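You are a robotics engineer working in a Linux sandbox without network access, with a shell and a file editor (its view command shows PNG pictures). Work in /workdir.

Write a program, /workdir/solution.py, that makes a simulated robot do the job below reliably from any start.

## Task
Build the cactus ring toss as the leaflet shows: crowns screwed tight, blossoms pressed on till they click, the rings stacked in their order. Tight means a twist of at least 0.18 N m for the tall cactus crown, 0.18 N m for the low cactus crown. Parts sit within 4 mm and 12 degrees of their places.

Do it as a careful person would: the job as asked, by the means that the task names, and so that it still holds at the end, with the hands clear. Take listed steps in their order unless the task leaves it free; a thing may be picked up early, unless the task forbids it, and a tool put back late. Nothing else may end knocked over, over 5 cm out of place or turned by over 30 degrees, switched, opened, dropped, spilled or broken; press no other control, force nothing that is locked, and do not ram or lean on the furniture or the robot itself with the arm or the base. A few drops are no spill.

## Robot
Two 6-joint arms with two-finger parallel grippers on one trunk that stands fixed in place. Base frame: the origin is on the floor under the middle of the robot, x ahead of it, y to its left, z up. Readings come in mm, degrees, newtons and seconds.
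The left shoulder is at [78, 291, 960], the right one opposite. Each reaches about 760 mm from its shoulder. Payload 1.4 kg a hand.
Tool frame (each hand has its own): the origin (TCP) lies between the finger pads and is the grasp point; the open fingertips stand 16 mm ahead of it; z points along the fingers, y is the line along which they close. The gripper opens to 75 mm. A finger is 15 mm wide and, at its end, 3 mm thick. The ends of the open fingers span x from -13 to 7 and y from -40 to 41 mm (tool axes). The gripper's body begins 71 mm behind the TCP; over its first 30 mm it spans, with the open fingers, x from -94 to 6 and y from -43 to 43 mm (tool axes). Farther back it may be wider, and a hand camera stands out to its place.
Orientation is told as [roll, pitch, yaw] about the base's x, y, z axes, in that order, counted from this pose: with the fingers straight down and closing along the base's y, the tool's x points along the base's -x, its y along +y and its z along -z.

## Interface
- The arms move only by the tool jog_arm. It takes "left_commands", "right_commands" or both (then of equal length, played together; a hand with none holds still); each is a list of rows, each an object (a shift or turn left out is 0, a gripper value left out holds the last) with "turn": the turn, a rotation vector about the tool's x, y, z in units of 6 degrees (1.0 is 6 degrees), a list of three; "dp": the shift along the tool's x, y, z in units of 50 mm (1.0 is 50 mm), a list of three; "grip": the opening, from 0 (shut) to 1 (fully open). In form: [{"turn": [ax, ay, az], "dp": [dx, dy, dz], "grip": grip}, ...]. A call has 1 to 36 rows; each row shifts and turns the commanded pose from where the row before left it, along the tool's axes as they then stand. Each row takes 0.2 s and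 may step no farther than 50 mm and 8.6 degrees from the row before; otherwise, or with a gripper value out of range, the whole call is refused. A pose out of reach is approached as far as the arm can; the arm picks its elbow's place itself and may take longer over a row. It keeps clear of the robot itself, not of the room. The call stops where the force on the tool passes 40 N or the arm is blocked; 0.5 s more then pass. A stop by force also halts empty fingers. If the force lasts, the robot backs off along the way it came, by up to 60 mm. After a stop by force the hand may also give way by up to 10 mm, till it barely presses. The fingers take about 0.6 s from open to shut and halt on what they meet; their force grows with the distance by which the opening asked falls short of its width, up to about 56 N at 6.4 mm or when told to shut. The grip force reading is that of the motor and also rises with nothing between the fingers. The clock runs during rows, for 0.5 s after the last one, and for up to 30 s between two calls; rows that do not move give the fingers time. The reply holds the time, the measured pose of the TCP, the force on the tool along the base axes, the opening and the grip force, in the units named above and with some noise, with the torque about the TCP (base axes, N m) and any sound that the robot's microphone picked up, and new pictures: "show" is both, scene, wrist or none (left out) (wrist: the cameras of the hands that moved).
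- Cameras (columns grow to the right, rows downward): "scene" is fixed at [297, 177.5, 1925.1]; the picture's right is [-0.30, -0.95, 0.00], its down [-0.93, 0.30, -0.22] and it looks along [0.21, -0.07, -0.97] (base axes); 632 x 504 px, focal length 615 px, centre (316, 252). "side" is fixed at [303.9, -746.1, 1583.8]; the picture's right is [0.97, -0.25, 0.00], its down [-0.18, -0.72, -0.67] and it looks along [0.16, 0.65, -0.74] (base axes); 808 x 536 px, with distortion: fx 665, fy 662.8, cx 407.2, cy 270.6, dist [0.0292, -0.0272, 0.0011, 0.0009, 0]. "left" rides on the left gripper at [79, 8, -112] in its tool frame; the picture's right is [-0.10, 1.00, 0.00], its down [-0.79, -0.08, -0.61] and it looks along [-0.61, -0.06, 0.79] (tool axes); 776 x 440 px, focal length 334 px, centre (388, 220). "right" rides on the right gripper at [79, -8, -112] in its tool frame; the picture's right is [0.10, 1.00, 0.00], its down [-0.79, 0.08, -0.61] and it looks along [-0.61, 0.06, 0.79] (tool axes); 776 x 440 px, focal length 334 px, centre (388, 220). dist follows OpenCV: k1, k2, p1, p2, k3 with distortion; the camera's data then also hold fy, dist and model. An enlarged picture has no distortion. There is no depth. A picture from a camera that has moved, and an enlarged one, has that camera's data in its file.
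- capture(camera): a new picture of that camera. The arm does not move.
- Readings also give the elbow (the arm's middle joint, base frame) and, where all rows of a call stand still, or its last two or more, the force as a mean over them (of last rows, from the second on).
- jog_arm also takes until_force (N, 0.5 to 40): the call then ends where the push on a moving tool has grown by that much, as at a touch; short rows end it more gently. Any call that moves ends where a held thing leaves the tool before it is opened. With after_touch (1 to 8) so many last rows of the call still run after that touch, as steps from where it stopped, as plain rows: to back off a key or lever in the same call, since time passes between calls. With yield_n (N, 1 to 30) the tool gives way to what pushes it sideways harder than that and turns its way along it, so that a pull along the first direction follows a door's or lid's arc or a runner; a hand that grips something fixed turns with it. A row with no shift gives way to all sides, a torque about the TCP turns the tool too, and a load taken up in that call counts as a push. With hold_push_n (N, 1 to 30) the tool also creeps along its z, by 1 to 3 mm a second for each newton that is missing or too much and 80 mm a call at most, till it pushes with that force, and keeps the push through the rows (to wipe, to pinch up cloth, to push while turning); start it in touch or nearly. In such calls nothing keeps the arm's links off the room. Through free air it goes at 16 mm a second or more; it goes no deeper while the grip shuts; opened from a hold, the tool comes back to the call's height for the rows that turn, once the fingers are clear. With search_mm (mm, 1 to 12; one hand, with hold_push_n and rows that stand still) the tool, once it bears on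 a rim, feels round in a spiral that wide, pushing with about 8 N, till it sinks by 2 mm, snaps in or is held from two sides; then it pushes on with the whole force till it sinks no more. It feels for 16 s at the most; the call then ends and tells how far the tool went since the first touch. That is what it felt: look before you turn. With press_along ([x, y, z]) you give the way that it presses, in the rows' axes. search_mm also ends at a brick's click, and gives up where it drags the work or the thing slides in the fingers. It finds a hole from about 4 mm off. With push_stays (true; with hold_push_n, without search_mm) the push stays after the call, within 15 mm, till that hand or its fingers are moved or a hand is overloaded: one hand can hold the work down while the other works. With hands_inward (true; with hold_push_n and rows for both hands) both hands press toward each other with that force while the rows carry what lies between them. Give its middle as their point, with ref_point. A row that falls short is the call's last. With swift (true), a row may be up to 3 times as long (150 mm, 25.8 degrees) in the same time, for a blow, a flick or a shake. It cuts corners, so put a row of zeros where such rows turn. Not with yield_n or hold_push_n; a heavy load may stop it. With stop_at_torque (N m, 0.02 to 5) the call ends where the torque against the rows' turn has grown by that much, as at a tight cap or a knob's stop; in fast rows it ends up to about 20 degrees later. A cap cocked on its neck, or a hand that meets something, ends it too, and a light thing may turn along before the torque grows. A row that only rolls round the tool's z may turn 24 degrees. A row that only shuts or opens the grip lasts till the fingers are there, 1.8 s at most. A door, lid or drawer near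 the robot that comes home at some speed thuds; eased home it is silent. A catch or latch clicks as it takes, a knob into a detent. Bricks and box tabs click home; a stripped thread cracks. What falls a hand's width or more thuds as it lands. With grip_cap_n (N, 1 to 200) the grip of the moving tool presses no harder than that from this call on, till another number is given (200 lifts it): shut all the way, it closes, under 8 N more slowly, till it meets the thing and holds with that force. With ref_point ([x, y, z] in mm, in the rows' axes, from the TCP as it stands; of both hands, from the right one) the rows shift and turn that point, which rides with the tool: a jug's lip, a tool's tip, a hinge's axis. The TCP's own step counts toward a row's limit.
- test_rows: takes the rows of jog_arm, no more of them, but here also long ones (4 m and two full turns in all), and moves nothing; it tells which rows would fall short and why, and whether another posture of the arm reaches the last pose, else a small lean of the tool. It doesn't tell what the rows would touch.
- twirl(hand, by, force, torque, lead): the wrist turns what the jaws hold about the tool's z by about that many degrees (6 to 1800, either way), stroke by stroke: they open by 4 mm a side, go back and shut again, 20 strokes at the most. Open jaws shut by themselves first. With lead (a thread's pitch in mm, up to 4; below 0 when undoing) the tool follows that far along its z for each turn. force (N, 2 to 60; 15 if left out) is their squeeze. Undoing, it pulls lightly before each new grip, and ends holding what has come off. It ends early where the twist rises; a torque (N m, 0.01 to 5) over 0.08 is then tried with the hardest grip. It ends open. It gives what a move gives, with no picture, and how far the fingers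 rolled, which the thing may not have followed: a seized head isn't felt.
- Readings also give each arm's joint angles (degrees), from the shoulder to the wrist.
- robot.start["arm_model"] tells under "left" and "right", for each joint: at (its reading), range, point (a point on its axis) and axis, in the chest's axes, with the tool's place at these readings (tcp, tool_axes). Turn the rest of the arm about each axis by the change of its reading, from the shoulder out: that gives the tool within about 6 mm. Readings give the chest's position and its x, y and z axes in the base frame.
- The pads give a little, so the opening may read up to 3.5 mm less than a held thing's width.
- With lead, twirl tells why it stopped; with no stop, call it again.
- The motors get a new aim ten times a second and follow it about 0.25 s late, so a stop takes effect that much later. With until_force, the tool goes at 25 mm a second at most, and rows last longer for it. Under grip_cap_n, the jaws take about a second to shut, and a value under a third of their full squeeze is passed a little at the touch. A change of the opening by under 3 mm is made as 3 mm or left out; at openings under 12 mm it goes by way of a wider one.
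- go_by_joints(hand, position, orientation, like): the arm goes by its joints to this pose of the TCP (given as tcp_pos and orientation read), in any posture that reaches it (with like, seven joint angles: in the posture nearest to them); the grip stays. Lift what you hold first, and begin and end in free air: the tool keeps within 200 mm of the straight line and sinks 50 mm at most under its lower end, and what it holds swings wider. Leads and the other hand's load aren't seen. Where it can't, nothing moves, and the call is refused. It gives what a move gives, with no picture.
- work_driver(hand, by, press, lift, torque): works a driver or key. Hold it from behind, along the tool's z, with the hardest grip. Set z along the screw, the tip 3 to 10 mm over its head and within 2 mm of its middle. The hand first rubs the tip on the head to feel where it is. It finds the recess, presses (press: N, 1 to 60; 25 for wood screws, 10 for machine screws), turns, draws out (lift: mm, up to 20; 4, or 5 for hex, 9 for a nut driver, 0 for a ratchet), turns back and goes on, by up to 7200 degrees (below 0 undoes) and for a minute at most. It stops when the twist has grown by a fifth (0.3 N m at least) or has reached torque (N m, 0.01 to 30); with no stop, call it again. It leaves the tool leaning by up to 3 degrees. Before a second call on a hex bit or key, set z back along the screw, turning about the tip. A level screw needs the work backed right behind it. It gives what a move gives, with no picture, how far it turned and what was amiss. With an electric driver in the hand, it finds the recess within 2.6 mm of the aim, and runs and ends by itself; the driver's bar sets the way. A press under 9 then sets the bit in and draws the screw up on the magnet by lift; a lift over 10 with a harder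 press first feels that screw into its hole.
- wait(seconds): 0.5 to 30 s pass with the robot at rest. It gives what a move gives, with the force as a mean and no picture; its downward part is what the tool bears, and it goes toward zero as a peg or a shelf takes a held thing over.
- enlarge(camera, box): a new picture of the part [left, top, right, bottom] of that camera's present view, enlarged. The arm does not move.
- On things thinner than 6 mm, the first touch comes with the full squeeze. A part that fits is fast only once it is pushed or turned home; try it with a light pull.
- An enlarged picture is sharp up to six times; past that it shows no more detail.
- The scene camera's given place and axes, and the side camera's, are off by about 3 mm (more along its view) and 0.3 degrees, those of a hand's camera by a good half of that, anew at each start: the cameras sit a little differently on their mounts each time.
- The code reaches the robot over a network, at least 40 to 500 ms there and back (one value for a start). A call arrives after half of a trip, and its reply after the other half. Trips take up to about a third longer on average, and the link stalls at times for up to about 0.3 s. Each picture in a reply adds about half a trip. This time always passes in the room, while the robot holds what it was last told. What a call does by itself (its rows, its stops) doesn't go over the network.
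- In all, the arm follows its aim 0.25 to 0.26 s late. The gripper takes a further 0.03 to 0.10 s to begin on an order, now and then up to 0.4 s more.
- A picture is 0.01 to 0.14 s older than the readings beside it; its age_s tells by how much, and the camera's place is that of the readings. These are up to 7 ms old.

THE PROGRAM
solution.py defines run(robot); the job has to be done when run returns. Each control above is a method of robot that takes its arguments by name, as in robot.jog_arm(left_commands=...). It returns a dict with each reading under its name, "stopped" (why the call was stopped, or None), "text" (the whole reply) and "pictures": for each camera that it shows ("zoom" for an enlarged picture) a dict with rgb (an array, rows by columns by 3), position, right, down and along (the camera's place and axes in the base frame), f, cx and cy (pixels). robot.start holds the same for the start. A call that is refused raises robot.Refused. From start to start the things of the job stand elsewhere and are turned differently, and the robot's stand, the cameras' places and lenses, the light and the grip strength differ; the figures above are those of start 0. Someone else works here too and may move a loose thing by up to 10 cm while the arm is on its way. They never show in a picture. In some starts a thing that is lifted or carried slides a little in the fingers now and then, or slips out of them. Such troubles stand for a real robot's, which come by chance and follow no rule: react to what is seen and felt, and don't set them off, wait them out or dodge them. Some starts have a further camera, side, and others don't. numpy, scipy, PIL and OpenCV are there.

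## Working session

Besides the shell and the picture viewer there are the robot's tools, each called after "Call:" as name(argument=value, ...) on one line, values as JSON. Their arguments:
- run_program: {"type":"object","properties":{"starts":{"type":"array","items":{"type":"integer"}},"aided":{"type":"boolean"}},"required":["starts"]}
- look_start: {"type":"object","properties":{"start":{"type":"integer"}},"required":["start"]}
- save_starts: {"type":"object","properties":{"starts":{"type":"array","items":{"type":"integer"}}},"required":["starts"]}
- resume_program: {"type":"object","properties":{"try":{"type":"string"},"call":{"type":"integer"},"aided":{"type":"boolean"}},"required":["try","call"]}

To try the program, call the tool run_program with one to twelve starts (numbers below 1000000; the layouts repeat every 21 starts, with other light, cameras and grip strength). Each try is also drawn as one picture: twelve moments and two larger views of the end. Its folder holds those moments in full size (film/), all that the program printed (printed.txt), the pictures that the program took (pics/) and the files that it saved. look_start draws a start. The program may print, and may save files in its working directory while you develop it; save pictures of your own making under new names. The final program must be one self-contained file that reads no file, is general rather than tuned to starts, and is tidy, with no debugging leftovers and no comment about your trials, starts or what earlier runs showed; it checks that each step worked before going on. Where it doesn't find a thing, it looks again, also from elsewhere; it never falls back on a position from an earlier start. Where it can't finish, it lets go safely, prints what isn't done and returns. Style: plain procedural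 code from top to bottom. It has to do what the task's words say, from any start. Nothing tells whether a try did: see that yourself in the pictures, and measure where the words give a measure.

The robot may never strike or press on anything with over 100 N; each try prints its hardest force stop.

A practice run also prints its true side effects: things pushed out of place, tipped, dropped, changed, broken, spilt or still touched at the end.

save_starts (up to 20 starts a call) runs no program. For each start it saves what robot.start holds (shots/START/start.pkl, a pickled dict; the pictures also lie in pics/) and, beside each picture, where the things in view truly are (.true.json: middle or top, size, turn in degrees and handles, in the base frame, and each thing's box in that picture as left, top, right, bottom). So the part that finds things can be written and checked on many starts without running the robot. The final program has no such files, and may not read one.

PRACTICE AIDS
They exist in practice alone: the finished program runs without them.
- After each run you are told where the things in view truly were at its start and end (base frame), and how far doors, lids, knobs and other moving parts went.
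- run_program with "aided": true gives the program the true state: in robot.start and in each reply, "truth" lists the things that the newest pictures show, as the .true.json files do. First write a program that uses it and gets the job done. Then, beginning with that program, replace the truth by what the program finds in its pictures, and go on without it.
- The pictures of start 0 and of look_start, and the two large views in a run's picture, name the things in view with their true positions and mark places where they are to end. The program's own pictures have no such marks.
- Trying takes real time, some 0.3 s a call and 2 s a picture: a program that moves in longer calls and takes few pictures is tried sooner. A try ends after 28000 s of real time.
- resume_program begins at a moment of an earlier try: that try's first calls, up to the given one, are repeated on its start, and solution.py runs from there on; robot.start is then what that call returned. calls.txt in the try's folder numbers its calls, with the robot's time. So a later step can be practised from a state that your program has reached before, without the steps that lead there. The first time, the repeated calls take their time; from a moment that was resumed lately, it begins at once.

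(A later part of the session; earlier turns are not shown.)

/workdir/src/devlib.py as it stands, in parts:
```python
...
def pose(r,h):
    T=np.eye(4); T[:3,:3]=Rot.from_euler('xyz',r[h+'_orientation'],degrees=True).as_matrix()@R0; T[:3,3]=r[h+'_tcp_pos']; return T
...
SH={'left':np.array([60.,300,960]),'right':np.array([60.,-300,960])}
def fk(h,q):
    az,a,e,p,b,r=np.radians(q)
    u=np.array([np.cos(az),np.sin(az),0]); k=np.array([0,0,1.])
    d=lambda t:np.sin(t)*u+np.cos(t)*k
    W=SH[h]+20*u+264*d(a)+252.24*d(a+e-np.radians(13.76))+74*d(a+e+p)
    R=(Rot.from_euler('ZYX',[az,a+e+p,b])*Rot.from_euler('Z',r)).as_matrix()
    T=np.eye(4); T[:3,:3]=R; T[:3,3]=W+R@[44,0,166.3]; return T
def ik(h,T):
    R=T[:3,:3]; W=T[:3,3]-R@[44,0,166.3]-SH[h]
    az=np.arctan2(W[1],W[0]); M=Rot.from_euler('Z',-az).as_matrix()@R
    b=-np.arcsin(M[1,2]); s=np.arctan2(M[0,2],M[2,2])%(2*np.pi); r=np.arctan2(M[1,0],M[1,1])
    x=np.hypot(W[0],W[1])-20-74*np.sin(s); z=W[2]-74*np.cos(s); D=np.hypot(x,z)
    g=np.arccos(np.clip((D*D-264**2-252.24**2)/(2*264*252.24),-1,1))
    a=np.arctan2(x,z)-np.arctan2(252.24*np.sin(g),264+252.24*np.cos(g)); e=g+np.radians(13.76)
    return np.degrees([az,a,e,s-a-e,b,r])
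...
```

```bash
cd /workdir && cat tmp/v0.py tmp/c1.py tmp/c2.py tmp/m3.py
```

```text
import numpy as np, cv2
from scipy.spatial.transform import Rotation as Rot
np.set_printoptions(precision=2, suppress=True, linewidth=200)
OTHER,TABLE,GREEN,LIME,WOOD,YELLOW,ORANGE,RED,PINK,BLUE,WHITE,GREY=range(12)
def chroma(rgb):
    c=np.log(cv2.GaussianBlur(rgb,(0,0),.8).astype(np.float32)+4)
    return c[...,0]-c[...,1], c[...,2]-c[...,1], c[...,1]
def table_tint(rgb):
    u,v,g=chroma(rgb)
    m=(((u<-.4)&(v<-.15))|(u>.9)|((u<-.4)&(v>.3))).astype(np.uint8)
    m=cv2.morphologyEx(m&(g>3.2),cv2.MORPH_OPEN,np.ones((5,5),np.uint8))
    k=(cv2.dilate(m,np.ones((31,31),np.uint8))>cv2.dilate(m,np.ones((13,13),np.uint8)))&(u>.06)&(u<.36)&(np.abs(v)<.18)&(g>4)
    return np.array([np.median(u[k]),np.median(v[k])])
def labels(rgb,tint):
    u,v,g=chroma(rgb); u=u-tint[0]; v=v-tint[1]
    r=np.hypot(u,v); a=np.degrees(np.arctan2(v,u))%360
    L=np.zeros(u.shape,np.uint8)
    L[r<.16]=TABLE
    level=np.median(g[r<.08]) if (r<.08).sum()>500 else 4.75
    neutral=(u<-.105)&(u>-.42)&(np.abs(v)<.2)
    L[neutral]=np.where(g[neutral]>level+.05,WHITE,GREY)
    for k,lo,hi,r0 in ((WOOD,245,300,.19),(GREEN,185,231,.45),(LIME,231,258,.5),(YELLOW,258,282,.85),(ORANGE,284,325,.55),(RED,340,375,.55),(PINK,18,55,.25),(BLUE,115,170,.45)):
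        L[((a-lo)%360<hi-lo)&(r>r0)]=k
    return L
PAL=np.array([[0,0,0],[120,100,140],[0,160,0],[0,255,160],[100,170,200],[0,255,255],[0,130,255],[0,0,255],[255,100,255],[255,60,0],[255,255,255],[70,70,70]],np.uint8)
def view(p,tint):
    T=np.eye(4); T[:3,:3]=np.c_[p['right'],p['down'],p['along']]; T[:3,:3]=Rot.from_matrix(T[:3,:3]).as_matrix(); T[:3,3]=p['position']
    return dict(rgb=p['rgb'],T=T,f=p['f'],c=np.array([p['cx'],p['cy']]),L=labels(p['rgb'],tint))
def project(V,P):
    q=(P-V['T'][:3,3])@V['T'][:3,:3]
    return V['c']+V['f']*q[...,:2]/np.maximum(q[...,2:],1)
def sample(img,xy):
    return cv2.remap(img,xy[...,0].astype(np.float32),xy[...,1].astype(np.float32),cv2.INTER_LINEAR,borderMode=cv2.BORDER_REPLICATE)
def outline(V,mask):
    m=cv2.morphologyEx(mask.astype(np.uint8),cv2.MORPH_OPEN,np.ones((3,3),np.uint8))
    cs=[c[:,0] for c in cv2.findContours(m,cv2.RETR_LIST,cv2.CHAIN_APPROX_NONE)[0] if len(c)>14]
    if not cs: return np.zeros((0,2)),np.zeros((0,2)),np.zeros(0,int)
    xy=np.vstack(cs); H,W=m.shape
    xy=xy[(xy>3).all(1)&(xy<[W-4,H-4]).all(1)]
    s=cv2.GaussianBlur(m.astype(np.float32),(0,0),1.6)
    x,y=xy.T; n=-np.c_[s[y,x+1]-s[y,x-1],s[y+1,x]-s[y-1,x]]; n/=np.linalg.norm(n,axis=1)[:,None]+1e-9
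    off=np.arange(-2.5,3.6,.5)
    prof=sample(V['rgb'].astype(np.float32),xy[:,None]+n[:,None]*off[:,None])
    ch=prof-.8*prof.mean(2,keepdims=True)
    a,b=ch[:,:2].mean(1),ch[:,-2:].mean(1)
    al=np.clip(((ch-b[:,None])*(a-b)[:,None]).sum(2)/(((a-b)**2).sum(1)[:,None]+1e-6),0,1)
    e=off[0]-.25+.5*al.sum(1)
    o=np.clip(np.round(xy+3.5*n).astype(int),0,[W-1,H-1])
    return xy+n*e[:,None], n, V['L'][o[:,1],o[:,0]]
def rays(V,xy,shift=.5):
    d=np.c_[(xy+shift-V['c'])/V['f'],np.ones(len(xy))]; d/=np.linalg.norm(d,axis=1)[:,None]
    return d@V['T'][:3,:3].T
def graze(sdf,o,d,mid,rad,n=16,lev=3):
    t=((mid-o)*d).sum(-1); step=2*rad/(n-1); g=np.linspace(-rad,rad,n)
    for k in range(lev+1):
        tt=t[...,None]+g; P=o[...,None,:]+tt[...,None]*d[...,None,:]
        s=sdf(P[...,0],P[...,1],P[...,2]); i=s.argmin(-1)[...,None]
        t=np.take_along_axis(tt,i,-1)[...,0]; g=np.linspace(-step,step,7); step/=3
    return np.take_along_axis(s,i,-1)[...,0], o+t[...,None]*d
def corner(a,b): return np.minimum(np.maximum(a,b),0)+np.hypot(np.maximum(a,0),np.maximum(b,0))
def pose(p,rv=(0,0,0)):
    T=np.eye(4); T[:3,:3]=Rot.from_rotvec(rv,degrees=True).as_matrix(); T[:3,3]=p; return T
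def lobed(x,y,R,n=6,dep=.088):
    return np.hypot(x,y)-R*(1-dep*(1-np.abs(np.cos(n*np.arctan2(y,x)))))
def s_trunk(H): return lambda x,y,z: corner(np.hypot(x,y)-16.5,np.abs(z-H/2)-H/2)
def s_dome(R,H,cap): return lambda x,y,z: corner(np.cbrt((np.hypot(x,y)/R)**3+(np.maximum(z-H+cap,0)/cap)**3)*R-R,-z)
def s_ring(x,y,z): return corner(np.abs(np.hypot(x,y)-25)-1.2,np.abs(z-5.5)-2.7)-2.8
def s_bloom(x,y,z): return corner(np.hypot(x,y)-12.3,np.abs(z-5)-5)
def s_board(p):
    L,W,rc,H,xt,xm,xp,w,ht,hm,rp,hp=p
    def f(x,y,z):
        a=corner(corner(np.abs(x)-L+rc,np.abs(y)-W+rc)-rc,np.abs(z-H/2)-H/2)
        ay=np.abs(y)-w
        t=np.maximum(np.maximum(np.abs(x-xt)-w,ay),np.maximum(z-ht,5-z))
        m=np.maximum(np.maximum(np.abs(x-xm)-w,ay),np.maximum(z-hm,5-z))
        g=np.maximum(np.hypot(x-xp,y)-rp,np.maximum(z-hp,5-z))
        return np.minimum(np.minimum(a,g),np.minimum(t,m))
    return f
def grad(sdf,P):
    g=np.stack([sdf(*(P+e).T)-sdf(*(P-e).T) for e in np.eye(3)*.3],1)
    return g
import sys; sys.path.insert(0,'tmp')
from v0 import *
import pickle, json, glob, time
BP=np.array([180,62,45,24,-110,20,130,6,136,90,4,42.])
def things(s,V0):
    TT={(t['name'],tuple(t['centre'])):t for f in glob.glob(f'shots/{s}/pics/*.true.json') for t in json.load(open(f))['things']}.values()
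    out=[]
    for t in TT:
        T=pose([*t['centre'][:2],720],[0,0,t['yaw']]); n=t['name']
        if n=='game board': out.append([WOOD,s_board(BP),T,[0,0,40],200,'board'])
        if 'trunk' in n: H=t['size'][2]; out.append([GREEN,s_trunk(H),T,[0,0,H/2],28,n])
        if 'barrel' in n: out.append([LIME,s_dome(18.5,64,18.5),T,[0,0,32],38,n])
        if 'ring' in n:
            P=T[:3,3]+np.array([[25*np.cos(a),25*np.sin(a),8] for a in np.arange(12)*.52]); best=(0,0)
            for dx in range(-8,9,2):
              for dy in range(-8,9,2):
                xy=np.clip(project(V0,P).astype(int)+[dx,dy],0,[631,503]); c=np.bincount(V0['L'][xy[:,1],xy[:,0]],minlength=12)
                for k in (RED,ORANGE,BLUE): best=max(best,(c[k],k))
            if best[0]>8: out.append([best[1],s_ring,T,[0,0,5.5],30,n])
    return out
def fingers(V,h):
    m=np.zeros(V['L'].shape,np.uint8)
    pts={'left':[(300,176),(140,345),(215,440),(600,440),(680,345),(478,162),(492,330),(400,334),(400,378),(314,378),(312,180)],
         'right':[(298,160),(104,338),(175,440),(560,440),(630,345),(468,176),(458,376),(382,376),(382,330),(290,325),(304,165)]}[h]
    cv2.fillPoly(m,[np.array(pts)],1); return cv2.dilate(m,np.ones((15,15),np.uint8))
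def edges(V,block):
    E={}
    for c in (WOOD,GREEN,LIME,RED,ORANGE,BLUE):
        xy,n,oc=outline(V,V['L']==c); i=xy.astype(int); k=block[np.clip(i[:,1],0,439),np.clip(i[:,0],0,775)]==0
        E[c]=(xy[k][::3],n[k][::3])
    return E
def coarse(V,objs,block):
    pts=[];cl=[]
    for c,sdf,T,mid,rad,nm in objs:
        P=np.random.default_rng(0).uniform(-rad,rad,(6000,3))+mid; P=P[sdf(*P.T)<0][:150 if nm=='board' else 20]
        pts.append(P@T[:3,:3].T+T[:3,3]); cl+=[c]*len(P)
    P=np.vstack(pts); cl=np.array(cl)
    M=np.stack([cv2.GaussianBlur((V['L']==c).astype('f4'),(0,0),5) for c in range(12)]); M[:,block>0]=.3
    best=None
    for rv in np.stack(np.meshgrid(np.arange(-9,9.1,1.5),np.arange(-9,9.1,1.5),np.arange(-6,7,3.)),-1).reshape(-1,3):
        T=V['T']@pose([0,0,0],rv); xy=project({**V,'T':T},P).astype(int); k=(xy>=0).all(1)&(xy<[776,440]).all(1)
        sc=(M[cl[k],xy[k,1],xy[k,0]]-.3).sum()
        if best is None or sc>best[0]: best=(sc,T)
    V['T']=best[1]
def residuals(V,E,objs,gate):
    R=[];J=[];K=[];o=V['T'][:3,3]
    for j,(c,sdf,T,mid,rad,nm) in enumerate(objs):
        xy,n=E[c]; d=rays(V,xy); cw=T[:3,:3]@mid+T[:3,3]
        k=(np.linalg.norm(np.cross(cw-o,d),axis=1)<rad+gate)&(d@(cw-o)>0)
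        if k.sum()<5: continue
        d=d[k]; nw=np.c_[n[k],np.zeros(k.sum())]@V['T'][:3,:3].T; dl=d@T[:3,:3]
        s,P=graze(sdf,np.broadcast_to((o-T[:3,3])@T[:3,:3],dl.shape),dl,np.array(mid),rad,n=24)
        g=grad(sdf,P)@T[:3,:3].T; g-=d*(g*d).sum(1)[:,None]; g/=np.linalg.norm(g,axis=1)[:,None]+1e-9
        Pw=P@T[:3,:3].T+T[:3,3]; dist=np.linalg.norm(Pw-o,axis=1); ok=((g*nw).sum(1)>.5)&(np.abs(s)<gate)
        sc=V['f']/dist
        R.append((s*sc)[ok]); J.append((np.c_[g,np.cross(Pw-o,g)*np.pi/180]*sc[:,None])[ok]); K.append(np.c_[np.full(ok.sum(),j),xy[k][ok]])
    return np.concatenate(R),np.vstack(J),np.vstack(K)
def refine(V,E,objs,scales=(12,8,8,5,5,3,3,2,1.5,1,1,1)):
    for sc in scales:
        r,J,K=residuals(V,E,objs,25); w=1/(1+(r/sc)**2)**2
        H=J.T@(J*w[:,None]); x=-np.linalg.solve(H+np.diag([.05]*3+[1]*3)*sc,J.T@(w*r))
        V['T']=V['T'].copy(); V['T'][:3,:3]=Rot.from_rotvec(x[3:],degrees=True).as_matrix()@V['T'][:3,:3]; V['T'][:3,3]+=x[:3]
    return r,w,H,K
if __name__=='__main__':
  out=[];ims=[]
  for s in (1,3,10):
    L=pickle.load(open(f'runs/009_start{s}/log.pkl','rb'))
    p=L[0][1]['pictures']['scene']; objs=things(s,view(p,table_tint(p['rgb'])))
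    for h in('left','right'):
        RR=[r for t,r in L if t==h]; tint=np.nanmedian([table_tint(r['pictures'][h]['rgb']) for r in RR],0)
        for r in RR:
            V=view(r['pictures'][h],tint); T0=V['T'].copy(); block=fingers(V,h); E=edges(V,block)
            coarse(V,objs,block); res,w,H,K=refine(V,E,objs)
            D=np.linalg.inv(T0)@V['T']; sd=np.sqrt(np.diag(np.linalg.inv(H)))
            print(s,h,np.array(r[h+'_joint angles'])[[0,1,3,4,5,6]].round(),'dp',V['T'][:3,3]-T0[:3,3],'dr',Rot.from_matrix(V['T'][:3,:3]@T0[:3,:3].T).as_rotvec(degrees=True),'in',int((abs(res)<1).sum()),len(res),'sd %.1f %.2f'%(sd[:3].max(),sd[3:].max()))
            out.append(dict(s=s,h=h,r={k:v for k,v in r.items() if k not in('pictures','truth')},T0=T0,T=V['T'],H=H,n=(abs(res)<1).sum(),E=E,f=V['f'],c=V['c'],objs=[(o[0],o[2],o[5]) for o in objs]))
            im=V['rgb'][:,:,::-1].copy()
            for (j,x,y),e in zip(K,res): cv2.circle(im,(int(x),int(y)),1,(0,255,0) if abs(e)<1 else (0,0,255) if e>0 else (255,0,0),-1)
            ims.append(im)
  pickle.dump(out,open('tmp/cams.pkl','wb'))
  cv2.imwrite('tmp/a.png',np.vstack([np.hstack(ims[k:k+2]) for k in (0,2,30)]))
import sys; sys.path.insert(0,'tmp')
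from v0 import *
from c1 import *
C=pickle.load(open('tmp/cams.pkl','rb'))
def mkobj(c,T,nm,BP):
    if nm=='board': return [c,s_board(BP),T,[0,0,40],200,nm]
    if 'trunk' in nm: H=40 if 'long' in nm else 22; return [c,s_trunk(H),T,[0,0,H/2],28,nm]
    if 'barrel' in nm: return [c,s_dome(18.5,64,18.5),T,[0,0,32],38,nm]
    return [c,s_ring,T,[0,0,5.5],30,nm]
OB={c['s']:[list(o) for o in c['objs']] for c in C}; OB0={s:[o[1].copy() for o in OB[s]] for s in OB}
off={};n=13
for s in OB: off[s]=n; n+=3*len(OB[s])
n0=n; n+=6*len(C); BP=BP.copy(); BP[2]=42; BP[4]=-107; bias=0
for it,sc in enumerate((3,3,2,2,1.5,1,1,.7,.7,.7)):
    H=np.zeros((n,n)); b=np.zeros(n); tot=[]
    for ci,V in enumerate(C):
        o=V['T'][:3,3]; V['H']=np.zeros((6,6)); V['n']=0
        for j,(c,T,nm) in enumerate(OB[V['s']]):
            c,sdf,T,mid,rad,nm=mkobj(c,T,nm,BP)
            xy,nn=V['E'][c]; d=rays(V,xy); cw=T[:3,:3]@mid+T[:3,3]
            k=(np.linalg.norm(np.cross(cw-o,d),axis=1)<rad+10)&(d@(cw-o)>0)
            if k.sum()<5: continue
            d=d[k]; nw=np.c_[nn[k],np.zeros(k.sum())]@V['T'][:3,:3].T; dl=d@T[:3,:3]
            s,P=graze(sdf,np.broadcast_to((o-T[:3,3])@T[:3,:3],dl.shape),dl,np.array(mid),rad,n=32,lev=4)
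            g=grad(sdf,P)@T[:3,:3].T; g-=d*(g*d).sum(1)[:,None]; g/=np.linalg.norm(g,axis=1)[:,None]+1e-9
            Pw=P@T[:3,:3].T+T[:3,3]; k=V['f']/np.linalg.norm(Pw-o,axis=1); r=s*k-bias
            w=((g*nw).sum(1)>.7)/(1+(r/sc)**2)**2; tot.append(r[np.abs(r)<3]); V['n']+=(np.abs(r)<1).sum()
            Js=np.zeros((len(r),13)); Js[:,12]=-1/k
            if nm=='board':
                for i in range(12): e=np.eye(12)[i]*.3; Js[:,i]=(graze(s_board(BP+e),P,dl,P,3,n=7,lev=2)[0]-graze(s_board(BP-e),P,dl,P,3,n=7,lev=2)[0])/.6
            J=np.c_[Js,-g[:,:2],-np.cross(Pw-T[:3,3],g)[:,2]*np.pi/180,g,np.cross(Pw-o,g)*np.pi/180]*k[:,None]
            idx=np.r_[np.arange(13),off[V['s']]+3*j+np.arange(3),n0+6*ci+np.arange(6)]
            h=J.T@(J*w[:,None]); H[np.ix_(idx,idx)]+=h; b[idx]+=J.T@(w*r); V['H']+=h[-6:,-6:]
    H[np.arange(n),np.arange(n)]+=.05
    H[0,0]+=1e5; H[1,1]+=1e5
    for s in OB:
        for j,o in enumerate(OB[s]):
            i=off[s]+3*j; H[i,i]+=10; H[i+1,i+1]+=10; H[i+2,i+2]+=10; b[i:i+2]+=10*(o[1][:2,3]-OB0[s][j][:2,3])
    x=-np.linalg.solve(H,b); BP+=x[:12]; bias+=x[12]
    for s in OB:
        for j,o in enumerate(OB[s]):
            i=off[s]+3*j; o[1]=o[1].copy(); o[1][:2,3]+=x[i:i+2]; o[1][:3,:3]=Rot.from_euler('z',x[i+2],degrees=True).as_matrix()@o[1][:3,:3]
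    for ci,V in enumerate(C):
        y=x[n0+6*ci:][:6]; V['T']=V['T'].copy(); V['T'][:3,:3]=Rot.from_rotvec(y[3:],degrees=True).as_matrix()@V['T'][:3,:3]; V['T'][:3,3]+=y[:3]
    print(BP,bias,np.median(np.abs(np.concatenate(tot))))
print(np.sqrt(np.diag(np.linalg.inv(H)))[:13])
pickle.dump(C,open('tmp/cams2.pkl','wb'))
import sys; sys.path.insert(0,'tmp')
from v0 import *
import pickle
from scipy.optimize import least_squares
def lobed(x,y,R,dep=.088):
    return np.hypot(x,y)-R*(1-dep*(1-np.abs(np.cos(6*np.arctan2(y,x)))))
def arm(p):
    H,rt,z0,xa,rb,top,cap=p
    def f(x,y,z):
        hub=corner(lobed(x,y,17),np.abs(z-H/2)-H/2)
        a=x-(xa-rb); b=z0+rb-z
        w=np.hypot(np.maximum(a,0),np.maximum(b,0))+np.minimum(np.maximum(a,b),0)-rb
        rr=np.hypot(w,y)
        tube=np.where(z>top-cap,(np.hypot(rr/rt,(z-top+cap)/cap)-1)*rt,rr-rt)
        return np.minimum(hub,np.maximum(tube,8-x))
    return f
def dome(p):
    R,H,cap,e=p
    def f(x,y,z):
        rr=np.hypot(x,y); k=rr/(1-.088*(1-np.abs(np.cos(6*np.arctan2(y,x)))))
        up=np.maximum(z-H+cap,0)/cap
        return corner(((k/R)**e+up**e)**(1/e)*R-R,-z)
    return f
def ring(p):
    Ro,Ri,H,c=p
    return lambda x,y,z: corner(np.abs(np.hypot(x,y)-(Ro+Ri)/2)-(Ro-Ri)/2+c,np.abs(z-H/2)-H/2+c)-c
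def trunk(p):
    R,H,dep=p
    return lambda x,y,z: corner(lobed(x,y,R,dep),np.abs(z-H/2)-H/2)
def bloom(p):
    R,H,dep=p
    return lambda x,y,z: corner(np.hypot(x,y)-R*(1-dep*(1-np.abs(np.cos(3.5*np.arctan2(y,x))))),np.abs(z-H/2)-H/2)
obs={}
for s in (1,3,10):
    L=pickle.load(open(f'runs/009_start{s}/log.pkl','rb'))
    tint={c:table_tint(L[i][1]['pictures'][c]['rgb']) for i,c in enumerate(('scene','side'))}; print(tint)
    truth=pickle.load(open(f'shots/{s}/start.pkl','rb'))
    import json,glob
    TT={(t['name'],tuple(t['centre'])):t for f in glob.glob(f'shots/{s}/pics/*.true.json') for t in json.load(open(f))['things']}.values()
    for i,(t,r) in enumerate(L[:24]):
        if i<4 or 'zoom' not in r['pictures']: continue
        p=r['pictures']['zoom']; cam='scene' if p['rgb'].shape[1]==632 else 'side'
        V=view(p,tint[cam]); ctr=np.array(p['rgb'].shape[1::-1])/2
        tr=min([x for x in TT if x['name']==t],key=lambda x:np.linalg.norm(project(V,np.array(x['centre']))-ctr))
        cl={'barrel cactus':[LIME],'toss ring':[RED],'cactus blossom':[PINK]}.get(t,[GREEN])
        m=np.isin(V['L'],cl).astype(np.uint8); n,lab,st,cen=cv2.connectedComponentsWithStats(m)
        if n<2: continue
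        k=1+np.argmin(np.linalg.norm(cen[1:]-ctr,axis=1)+1e3*(st[1:,4]<1500))
        if st[k,4]<1500 or np.linalg.norm(cen[k]-ctr)>70: continue
        m=(lab==k).astype(np.uint8)
        if t!='toss ring': cv2.drawContours(m,cv2.findContours(m,cv2.RETR_EXTERNAL,cv2.CHAIN_APPROX_NONE)[0],-1,1,-1)
        xy,nn,oc=outline(V,m); ok=(oc>=0)
        if ok.mean()<.9: continue
        obs.setdefault(t,[]).append((s,i,tr,V,xy[ok][::3],cen[k]))
def fit(name,model,p0,ctr,inits):
    O=obs[name]; poses=[]; keep=[]
    def res(sdf,V,xy,T):
        o=(V['T'][:3,3]-T[:3,3])@T[:3,:3]; d=rays(V,xy)@T[:3,:3]
        return graze(sdf,np.broadcast_to(o,d.shape),d,np.array(ctr),50,n=40,lev=3)[0]
    def mkT(x,R,tr): 
        T=np.eye(4); T[:3,:3]=Rot.from_rotvec(x[2:5]).as_matrix()@R; T[:3,3]=np.array(tr['centre'])+[x[0],x[1],0]-T[:3,:3]@ctr; return T
    for s,i,tr,V,xy,cen in O:
        d=rays(V,cen[None])[0]; c=V['T'][:3,3]+d*(tr['centre'][2]-V['T'][2,3])/d[2]; best=None
        for R in inits(tr):
            x0=np.r_[(c-tr['centre'])[:2],0,0,0]
            r=least_squares(lambda x:np.r_[res(model(p0),V,xy[::3],mkT(x,R,tr)),x[2:]*10],x0,loss='cauchy',f_scale=1,diff_step=None,x_scale=[1,1,.05,.05,.05],max_nfev=15,jac='3-point')
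            if best is None or r.cost<best[0]: best=(r.cost,r.x,R,len(xy[::3]))
        print(name,s,i,tr['yaw'],tr['tilt'],round(best[0]/best[3],3),best[1])
        if best[0]/best[3]<.25: poses.append(best); keep.append((s,i,tr,V,xy,cen))
    n=len(p0)
    def allres(x):
        return np.concatenate([np.r_[res(model(x[:n]),V,xy,mkT(x[n+5*j:n+5*j+5],poses[j][2],tr)),x[n+5*j+2:n+5*j+5]*10] for j,(s,i,tr,V,xy,cen) in enumerate(keep)]+[(x[:n]-p0)*.05])
    r=least_squares(allres,np.r_[p0,np.concatenate([b[1] for b in poses])],loss='cauchy',f_scale=.3,x_scale='jac',max_nfev=25)
    print('==',name,r.x[:n],'mad',np.median(np.abs(r.fun)))
E3=lambda *a:Rot.from_euler('ZYZ',a,degrees=True).as_matrix()
up=lambda tr:[E3(tr['yaw']+k,0,0) for k in(0,10,20)]
fit('long trunk piece',trunk,[17,40,.088],[0,0,20],up)
fit('short trunk piece',trunk,[17,22,.088],[0,0,11],up)
fit('barrel cactus',dome,[19,64,17,2],[0,0,32],up)
fit('toss ring',ring,[29,21,11,3.5],[0,0,5.5],lambda tr:[np.eye(3)])
fit('cactus blossom',bloom,[12.5,11,.15],[0,0,7],lambda tr:[E3(k,0,0) for k in(0,17,34)])
ly=lambda tr:[E3(tr['yaw']+k,90,j) for k in(0,90,180,270) for j in (0,15)]
fit('tall cactus crown',dome,[17,58,17,2],[0,0,32.5],ly)
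fit('low cactus crown',dome,[17,34,17,2],[0,0,20.5],ly)
fit('cactus arm',arm,[26,11,13,47,18,62,11],[20.5,0,31],lambda tr:[Rot.from_euler('ZYX',[tr['yaw'],b,a],degrees=True).as_matrix() for a,b in([(90,7),(-90,7)] if tr['tilt']==90 else [(0,tr['tilt'])])])
```

View /workdir/start0/pics/000_scene.png

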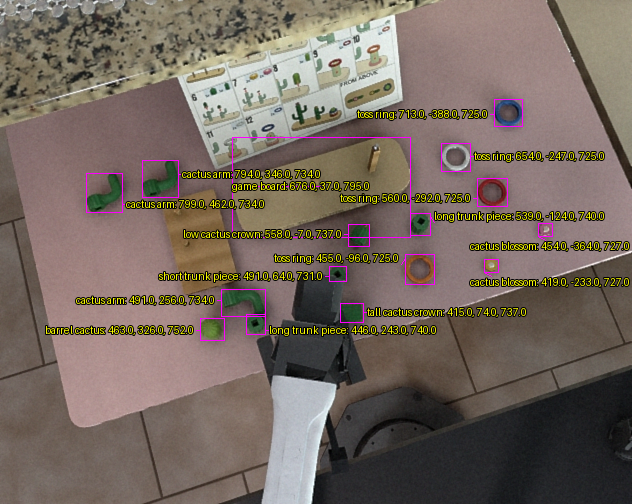

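View /workdir/start0/pics/000_side.png

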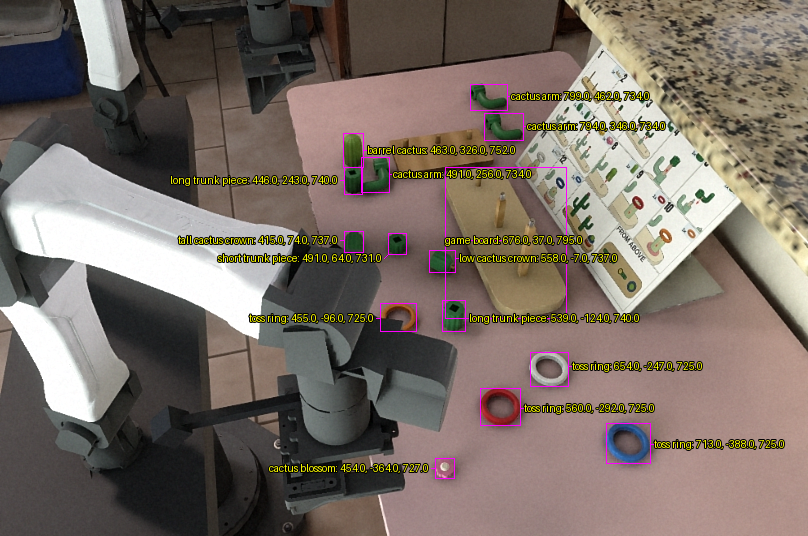

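```bash
cd /workdir && cat exp/e3.py; python -c "
import json,glob
for f in sorted(glob.glob('shots/1/pics/*.true.json'))[:4]:
    d=json.load(open(f)); print(f,[k for k in d]);
    if 'scene' in f:
        for t in d['things']: print(t)
"; ls runs/009_start1 pics | head -50
```

```text
def proj(p,X):
    d=np.array(X)-p['position']; z=d@p['along']
    return p['cx']+p['f']*(d@p['right'])/z, p['cy']+p['f']*(d@p['down'])/z, z
LO=np.array([-140,-80,18,-85,-85,-115]); HI=np.array([140,115,170,85,85,115])
def run(robot):
    t0=time.time(); r=robot.start; rng=np.random.default_rng(1); log=[]
    truth=r['truth']; B=np.array([t for t in truth if t['name']=='game board'][0]['centre'])
    qc={h:ik(h,pose(r,h)) for h in SH}
    def go(h,q,**k):
        qs=jpath(h,qc[h],q,w=8); qc[h]=q
        return robot.jog_arm(**{h+'_commands':chain([fk(h,q) for q in qs])+[{}]},**k)
    park={'left':ik('left',mk([200,560,1020],50,0)),'right':ik('right',mk([200,-560,1020],-50,0))}
    for h in SH: r=go(h,park[h])
    r=robot.capture(camera='scene'); log.append(('scene',r)); print(r.keys(),r['text']); print('park',r.get('t'),time.time()-t0)
    r=robot.capture(camera='side'); log.append(('side',r))
    seen=set()
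    for t in truth:
        if t['name'] in seen and t['name']!='cactus arm': continue
        seen.add(t['name'])
        for cam in ('scene','side'):
            p=robot.start['pictures'][cam]
            u,v,z=proj(p,t['centre']); hh=45 if t['name']!='game board' else 200*p['f']/z
            try: log.append((t['name'],robot.enlarge(camera=cam,box=[int(u-hh*1.25),int(v-hh),int(u+hh*1.25),int(v+hh)])))
            except robot.Refused as e: print(e)
    print('zooms',r.get('t'),time.time()-t0)
    for h in SH:
        n=0; sg=1 if h=='left' else -1
        for tries in range(20000):
            p=np.array([rng.uniform(300,B[0]),sg*rng.uniform(-120,400),rng.uniform(900,990)])
            T=mk(p,rng.uniform(-90,90),rng.uniform(-30,35),rng.uniform(-40,40)); q=ik(h,T)
            if (q<LO).any() or (q>HI).any(): continue
            c=p+T[:3,:3]@[79,0,-112]; d=T[:3,:3].T@(B-[0,0,55]-c); d/=np.linalg.norm(d)
            if d@[-.35,0,.937]<.96: continue
            qs=jpath(h,qc[h],q)
            if len(qs)>30 or min(fk(h,x)[2,3] for x in qs)<895: continue
            r=go(h,q,show='wrist'); log.append((h,r)); n+=1
            if n==14: break
        go(h,park[h]); print(h,n,r.get('t'),time.time()-t0)
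    pickle.dump(log,open('log.pkl','wb'))
shots/1/pics/000_left.true.json ['time_s', 'things']
shots/1/pics/000_right.true.json ['time_s', 'things']
shots/1/pics/000_scene.true.json ['time_s', 'things']
{'name': 'game board', 'centre': [555.0, 30.0, 795.0], 'size': [360.0, 124.0, 150.0], 'yaw': -90.0, 'tilt': 0, 'foot_top_z': [720.0, 870.0], 'box': [292, 149, 447, 276]}
{'name': 'long trunk piece', 'centre': [438.0, 193.0, 740.0], 'size': [34.0, 34.0, 40.0], 'yaw': 58.0, 'tilt': 0, 'foot_top_z': [720.0, 760.0], 'box': [264, 198, 279, 215]}
{'name': 'cactus arm', 'centre': [702.0, 291.0, 734.0], 'size': [75.0, 34.0, 62.0], 'yaw': -30.0, 'tilt': 90, 'foot_top_z': [712.0, 756.0], 'box': [309, 81, 341, 113]}
{'name': 'short trunk piece', 'centre': [330.0, -116.0, 731.0], 'size': [34.0, 34.0, 22.0], 'yaw': 122.0, 'tilt': 0, 'foot_top_z': [720.0, 742.0], 'box': [336, 338, 354, 356]}
{'name': 'cactus arm', 'centre': [628.0, 395.0, 750.0], 'size': [75.0, 34.0, 62.0], 'yaw': -67.0, 'tilt': 12, 'foot_top_z': [711.0, 788.0], 'box': [249, 75, 284, 96]}
{'name': 'long trunk piece', 'centre': [382.0, -17.0, 740.0], 'size': [34.0, 34.0, 40.0], 'yaw': -86.0, 'tilt': 0, 'foot_top_z': [720.0, 760.0], 'box': [318, 282, 335, 303]}
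{'name': 'cactus arm', 'centre': [540.0, 294.0, 746.0], 'size': [75.0, 34.0, 62.0], 'yaw': -82.0, 'tilt': 90, 'foot_top_z': [724.0, 768.0], 'box': [270, 152, 283, 160]}
{'name': 'barrel cactus', 'centre': [294.0, 133.0, 752.0], 'size': [38.0, 38.0, 64.0], 'yaw': -156.0, 'tilt': 0, 'foot_top_z': [720.0, 784.0], 'box': [229, 259, 251, 284]}
{'name': 'toss ring', 'centre': [425.0, -145.0, 725.0], 'size': [58.0, 58.0, 11.0], 'yaw': -36.0, 'tilt': 0, 'foot_top_z': [720.0, 731.0]}
{'name': 'toss ring', 'centre': [443.0, -285.0, 725.0], 'size': [58.0, 58.0, 11.0], 'yaw': 12.0, 'tilt': 0, 'foot_top_z': [720.0, 731.0], 'box': [435, 351, 466, 382]}
{'name': 'toss ring', 'centre': [592.0, -229.0, 725.0], 'size': [58.0, 58.0, 11.0], 'yaw': 6.0, 'tilt': 0, 'foot_top_z': [720.0, 731.0], 'box': [461, 277, 491, 306]}
{'name': 'toss ring', 'centre': [696.0, -366.0, 725.0], 'size': [58.0, 58.0, 11.0], 'yaw': 1.0, 'tilt': 0, 'foot_top_z': [720.0, 731.0], 'box': [548, 286, 579, 316]}
{'name': 'tall cactus crown', 'centre': [322.0, 249.0, 737.0], 'size': [34.0, 34.0, 65.0], 'yaw': -63.0, 'tilt': 90, 'foot_top_z': [720.0, 754.0], 'box': [197, 212, 221, 243]}
{'name': 'cactus blossom', 'centre': [331.0, 15.0, 727.0], 'size': [25.0, 24.0, 14.0], 'yaw': 121.0, 'tilt': 0, 'foot_top_z': [720.0, 734.0], 'box': [290, 295, 303, 308]}
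{'name': 'low cactus crown', 'centre': [397.0, 56.0, 737.0], 'size': [34.0, 34.0, 41.0], 'yaw': -15.0, 'tilt': 90, 'foot_top_z': [720.0, 754.0], 'box': [292, 249, 313, 272]}
{'name': 'cactus blossom', 'centre': [297.0, -33.0, 727.0], 'size': [25.0, 24.0, 14.0], 'yaw': -16.0, 'tilt': 0, 'foot_top_z': [720.0, 734.0], 'box': [295, 323, 308, 337]}
shots/1/pics/000_side.true.json ['time_s', 'things']
pics:

runs/009_start1:
calls.txt
film
film.png
log.pkl
pics
printed.txt
solution.py
```

```bash
cd /workdir && cat > tmp/k2.py <<'EOF'
import sys; sys.path.insert(0,'tmp'); sys.path.insert(0,'src')
from devlib import *
np.set_printoptions(precision=2)
C=pickle.load(open('tmp/cams2.pkl','rb'))
def axes(h,q):
    az,a,e,p,b,r=np.radians(q)
    u=np.array([np.cos(az),np.sin(az),0]); k=np.array([0,0,1.]); v=np.cross(k,u)
    d=lambda t:np.sin(t)*u+np.cos(t)*k
    S=SH[h]+20*u; E=S+264*d(a); F=E+252.24*d(a+e-np.radians(13.76)); W=F+74*d(a+e+p)
    R1=Rot.from_euler('ZY',[az,a+e+p]).as_matrix(); T=fk(h,q)
    return [(SH[h],k),(S,v),(E,v),(F,v),(W,R1[:,0]),(T[:3,3],T[:3,2])],T
for s in (1,3,10):
  for h in SH:
    D=[c for c in C if c['s']==s and c['h']==h and c['n']>60]
    def design(c,mode):
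        q=ik(h,pose(c['r'],h)); A,T=axes(h,q); o=c['T0'][:3,3]
        J=np.array([np.r_[np.cross(a,o-p)*np.pi/180,a] for p,a in A]).T
        cols=[J]; pri=[3]*6
        pts=[(A[1][0]+A[2][0])/2,(A[2][0]+A[3][0])/2,(A[3][0]+A[4][0])/2,T[:3,3]-T[:3,:3]@[20,0,110]]; ms=[1.2,1.0,.4,.9]
        tau=np.array([sum(m*np.cross(P-p,[0,0,-9.81e-3])@a for i,(P,m) in enumerate(zip(pts,ms)) if i>=min(j-1,3)) for j,(p,a) in enumerate(A)])
        if 'g' in mode: cols.append(J*tau); pri+=[1]*6
        if 'b' in mode: cols.append(J*np.tanh(tau/.1)); pri+=[1]*6
        if 'q' in mode: cols.append(J*(q-[0,20,90,30,0,0])/50); pri+=[1]*6
        if 'm' in mode:
            R=c['T0'][:3,:3]; cols.append(np.block([[R,0*R],[0*R,R]])); pri+=[2]*3+[.2]*3
        if 'M' in mode:
            R=c['T0'][:3,:3]; cols.append(np.block([[R,0*R],[0*R,R]])); pri+=[2]*3+[2]*3
        if 'B' in mode:
            cols.append(np.c_[np.r_[np.eye(3),np.zeros((3,3))],np.array([np.r_[np.cross(a,o-SH[h])*np.pi/180,a] for a in np.eye(3)]).T]); pri+=[3]*3+[1]*3
        y=np.r_[c['T'][:3,3]-o,Rot.from_matrix(c['T'][:3,:3]@c['T0'][:3,:3].T).as_rotvec(degrees=True)]
        return np.hstack(cols),y,np.array(pri),tau,q
    for mode in ('m','M','mg','mgb','mgq','mB','mgB','Mgbq'):
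        X=[design(c,mode) for c in D]; pri=X[0][2]
        Ws=[np.linalg.inv(np.linalg.inv(c['H']+1e-6*np.eye(6))*.25+np.diag([.5]*3+[.1]*3)**2) for c in D]
        def solve(idx):
            H=np.diag(1/pri**2)+sum(X[i][0].T@Ws[i]@X[i][0] for i in idx); return np.linalg.solve(H,sum(X[i][0].T@Ws[i]@X[i][1] for i in idx))
        x=solve(range(len(D)))
        res=np.array([X[i][1]-X[i][0]@x for i in range(len(D))])
        loo=np.array([X[i][1]-X[i][0]@solve([j for j in range(len(D)) if j!=i]) for i in range(len(D))])
        print(s,h,len(D),mode.ljust(5),'res',np.median(abs(res),0),'loo',np.median(abs(loo),0), x if mode in('m','mg') else '')
EOF
python tmp/k2.py
```

```text
1 left 14 m     res [0.65 0.78 1.97 0.1  0.06 0.1 ] loo [0.7  0.83 2.14 0.11 0.07 0.11] [ 1.3  -0.08  0.54 -0.43  2.92  1.69 -0.43  0.52  0.52 -0.    0.06  0.07]
1 left 14 M     res [0.65 0.78 1.96 0.1  0.06 0.1 ] loo [0.7  0.83 2.14 0.11 0.07 0.11] 
1 left 14 mg    res [0.76 0.62 1.64 0.09 0.05 0.1 ] loo [0.84 0.75 1.93 0.1  0.08 0.11] [ 1.32 -0.53 -1.89 -0.31  2.92  1.69  0.    0.05  0.51  0.15  0.27 -0.09 -0.44 -0.07  1.11  0.01  0.04  0.05]
1 left 14 mgb   res [0.7  0.62 1.61 0.07 0.05 0.1 ] loo [0.79 0.79 1.89 0.08 0.1  0.11] 
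1 left 14 mgq   res [0.63 0.65 1.6  0.1  0.05 0.09] loo [1.04 0.76 2.19 0.11 0.06 0.1 ] 
1 left 14 mB    res [0.29 0.31 0.6  0.07 0.1  0.09] loo [0.47 0.32 0.66 0.08 0.13 0.1 ] 
1 left 14 mgB   res [0.35 0.3  0.57 0.08 0.09 0.09] loo [0.54 0.33 0.73 0.11 0.11 0.1 ] 
1 left 14 Mgbq  res [0.57 0.68 1.57 0.08 0.06 0.09] loo [0.89 0.8  2.11 0.09 0.15 0.11] 
1 right 14 m     res [0.78 0.87 0.99 0.1  0.11 0.12] loo [0.87 1.01 1.06 0.12 0.13 0.13] [-1.51  1.   -0.95  1.53 -2.92 -1.4  -1.92  1.93 -3.95  0.03 -0.05 -0.02]
1 right 14 M     res [0.79 0.87 0.99 0.1  0.11 0.12] loo [0.87 1.02 1.07 0.12 0.13 0.13] 
1 right 14 mg    res [0.81 0.83 0.98 0.1  0.12 0.12] loo [0.85 0.99 1.05 0.12 0.14 0.13] [-1.5   0.64 -1.97  1.57 -2.9  -1.39  0.    0.04  0.22 -0.   -0.18  0.19 -1.99  1.81 -3.69  0.04 -0.04 -0.01]
1 right 14 mgb   res [0.81 0.84 0.99 0.11 0.12 0.12] loo [0.84 1.01 1.06 0.12 0.12 0.13] 
1 right 14 mgq   res [0.84 0.74 1.02 0.12 0.11 0.07] loo [0.97 0.9  1.24 0.15 0.12 0.12] 
1 right 14 mB    res [0.72 0.43 0.51 0.09 0.12 0.1 ] loo [0.92 0.47 0.66 0.12 0.12 0.11] 
1 right 14 mgB   res [0.69 0.35 0.51 0.05 0.07 0.11] loo [0.87 0.53 0.65 0.07 0.07 0.12] 
1 right 14 Mgbq  res [0.83 0.73 1.02 0.12 0.1  0.07] loo [0.87 0.89 1.25 0.12 0.14 0.11] 
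3 left 14 m     res [0.8  0.76 0.68 0.12 0.09 0.1 ] loo [0.9  0.85 0.77 0.13 0.11 0.11] [-0.05  0.5  -0.52  1.68 -0.91 -1.04  1.73  0.93  3.66  0.39 -0.09 -0.11]
3 left 14 M     res [0.79 0.75 0.66 0.11 0.1  0.1 ] loo [0.88 0.85 0.75 0.14 0.11 0.12] 
3 left 14 mg    res [0.82 0.79 0.58 0.1  0.07 0.1 ] loo [0.92 0.91 0.64 0.11 0.09 0.11] [-0.05  0.78 -0.98  1.7  -0.9  -1.03  0.   -0.03  0.08  0.03  0.33  0.19  1.65  0.82  3.56  0.38 -0.1  -0.11]
3 left 14 mgb   res [0.81 0.79 0.57 0.1  0.09 0.09] loo [1.04 0.87 0.62 0.11 0.11 0.11] 
3 left 14 mgq   res [0.64 0.59 0.7  0.09 0.09 0.1 ] loo [0.77 0.73 0.94 0.1  0.14 0.11] 
3 left 14 mB    res [0.41 0.35 0.4  0.09 0.08 0.1 ] loo [0.55 0.53 0.55 0.1  0.11 0.11] 
3 left 14 mgB   res [0.35 0.4  0.32 0.05 0.07 0.09] loo [0.47 0.54 0.43 0.06 0.1  0.11] 
3 left 14 Mgbq  res [0.54 0.59 0.64 0.1  0.07 0.11] loo [0.75 0.73 0.83 0.13 0.11 0.14] 
3 right 14 m     res [1.65 1.37 3.2  0.36 0.53 0.2 ] loo [2.22 1.54 3.49 0.4  0.59 0.22] [-1.05  3.03 -5.96  7.92 -0.96 -3.6  -6.76 -4.12 11.3   0.92 -0.18 -0.06]
3 right 14 M     res [1.67 1.36 3.17 0.36 0.56 0.2 ] loo [2.24 1.52 3.45 0.4  0.61 0.22] 
3 right 14 mg    res [1.67 1.47 4.29 0.47 0.53 0.18] loo [2.67 1.9  6.76 0.62 0.66 0.21] [-0.9   0.47 18.91  6.94 -0.7  -3.44  0.    0.21 -5.23  3.73 -0.19  2.9  -7.35 -5.1  13.76  1.07 -0.04  0.05]
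3 right 14 mgb   res [2.07 1.49 4.22 0.56 0.46 0.12] loo [2.92 2.38 5.99 0.68 0.74 0.15] 
3 right 14 mgq   res [1.46 1.13 2.51 0.52 0.47 0.32] loo [2.67 1.54 3.92 0.65 0.8  0.37] 
3 right 14 mB    res [2.57 1.65 1.95 0.29 0.62 0.17] loo [3.41 2.6  2.54 0.35 0.8  0.23] 
3 right 14 mgB   res [2.4  1.68 3.06 0.45 0.46 0.25] loo [3.63 2.61 5.08 0.77 0.68 0.3 ] 
3 right 14 Mgbq  res [1.65 1.34 2.4  0.41 0.44 0.12] loo [2.17 2.26 3.85 0.73 1.26 0.15] 
10 left 14 m     res [0.87 0.82 1.52 0.13 0.05 0.06] loo [0.93 0.93 1.62 0.16 0.06 0.07] [ 0.63  0.67 -0.56  0.31  1.56  2.05  2.01  0.69 -2.25 -0.14  0.01 -0.02]
10 left 14 M     res [0.87 0.82 1.52 0.13 0.06 0.06] loo [0.93 0.94 1.62 0.15 0.06 0.07] 
10 left 14 mg    res [0.91 0.67 1.17 0.15 0.05 0.05] loo [1.05 0.8  1.68 0.19 0.06 0.05] [ 0.63  0.22 -1.91  0.47  1.51  2.04  0.    0.05  0.25  0.6  -0.3  -0.91  2.1  -0.2  -1.41 -0.19 -0.01 -0.04]
10 left 14 mgb   res [0.84 0.72 1.24 0.13 0.08 0.06] loo [0.94 0.84 1.67 0.2  0.12 0.07] 
10 left 14 mgq   res [0.77 0.65 1.24 0.15 0.09 0.05] loo [0.99 0.75 1.64 0.2  0.1  0.07] 
10 left 14 mB    res [0.59 0.56 0.72 0.09 0.08 0.06] loo [0.66 0.7  0.85 0.11 0.1  0.06] 
10 left 14 mgB   res [0.56 0.53 0.68 0.07 0.08 0.06] loo [0.68 0.7  0.9  0.09 0.08 0.07] 
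10 left 14 Mgbq  res [0.68 0.69 1.21 0.13 0.08 0.07] loo [0.88 0.8  1.73 0.19 0.13 0.09] 
10 right 14 m     res [0.78 1.01 1.46 0.06 0.13 0.13] loo [0.92 1.08 1.6  0.1  0.15 0.14] [-0.08  0.41 -0.08  0.62  0.53  0.6  -0.01  0.58  2.15 -0.07 -0.22 -0.15]
10 right 14 M     res [0.78 1.01 1.48 0.06 0.13 0.12] loo [0.92 1.07 1.62 0.1  0.14 0.14] 
10 right 14 mg    res [0.78 1.02 1.45 0.05 0.14 0.12] loo [0.94 1.16 1.64 0.09 0.17 0.13] [-0.09  0.41 -0.34  0.64  0.53  0.59  0.    0.    0.02  0.64 -0.13  0.61 -0.08  0.04  2.5  -0.08 -0.23 -0.16]
10 right 14 mgb   res [0.78 1.02 1.44 0.06 0.14 0.11] loo [0.93 1.19 1.65 0.12 0.18 0.13] 
10 right 14 mgq   res [0.73 1.12 1.16 0.07 0.17 0.1 ] loo [1.14 1.39 1.41 0.1  0.17 0.13] 
10 right 14 mB    res [0.85 0.7  0.83 0.07 0.11 0.13] loo [1.08 0.83 0.91 0.09 0.12 0.14] 
10 right 14 mgB   res [0.82 0.77 0.8  0.06 0.14 0.12] loo [1.04 0.75 1.   0.09 0.17 0.14] 
10 right 14 Mgbq  res [0.68 1.11 1.17 0.05 0.16 0.13] loo [1.07 1.4  1.47 0.11 0.18 0.16] 
```

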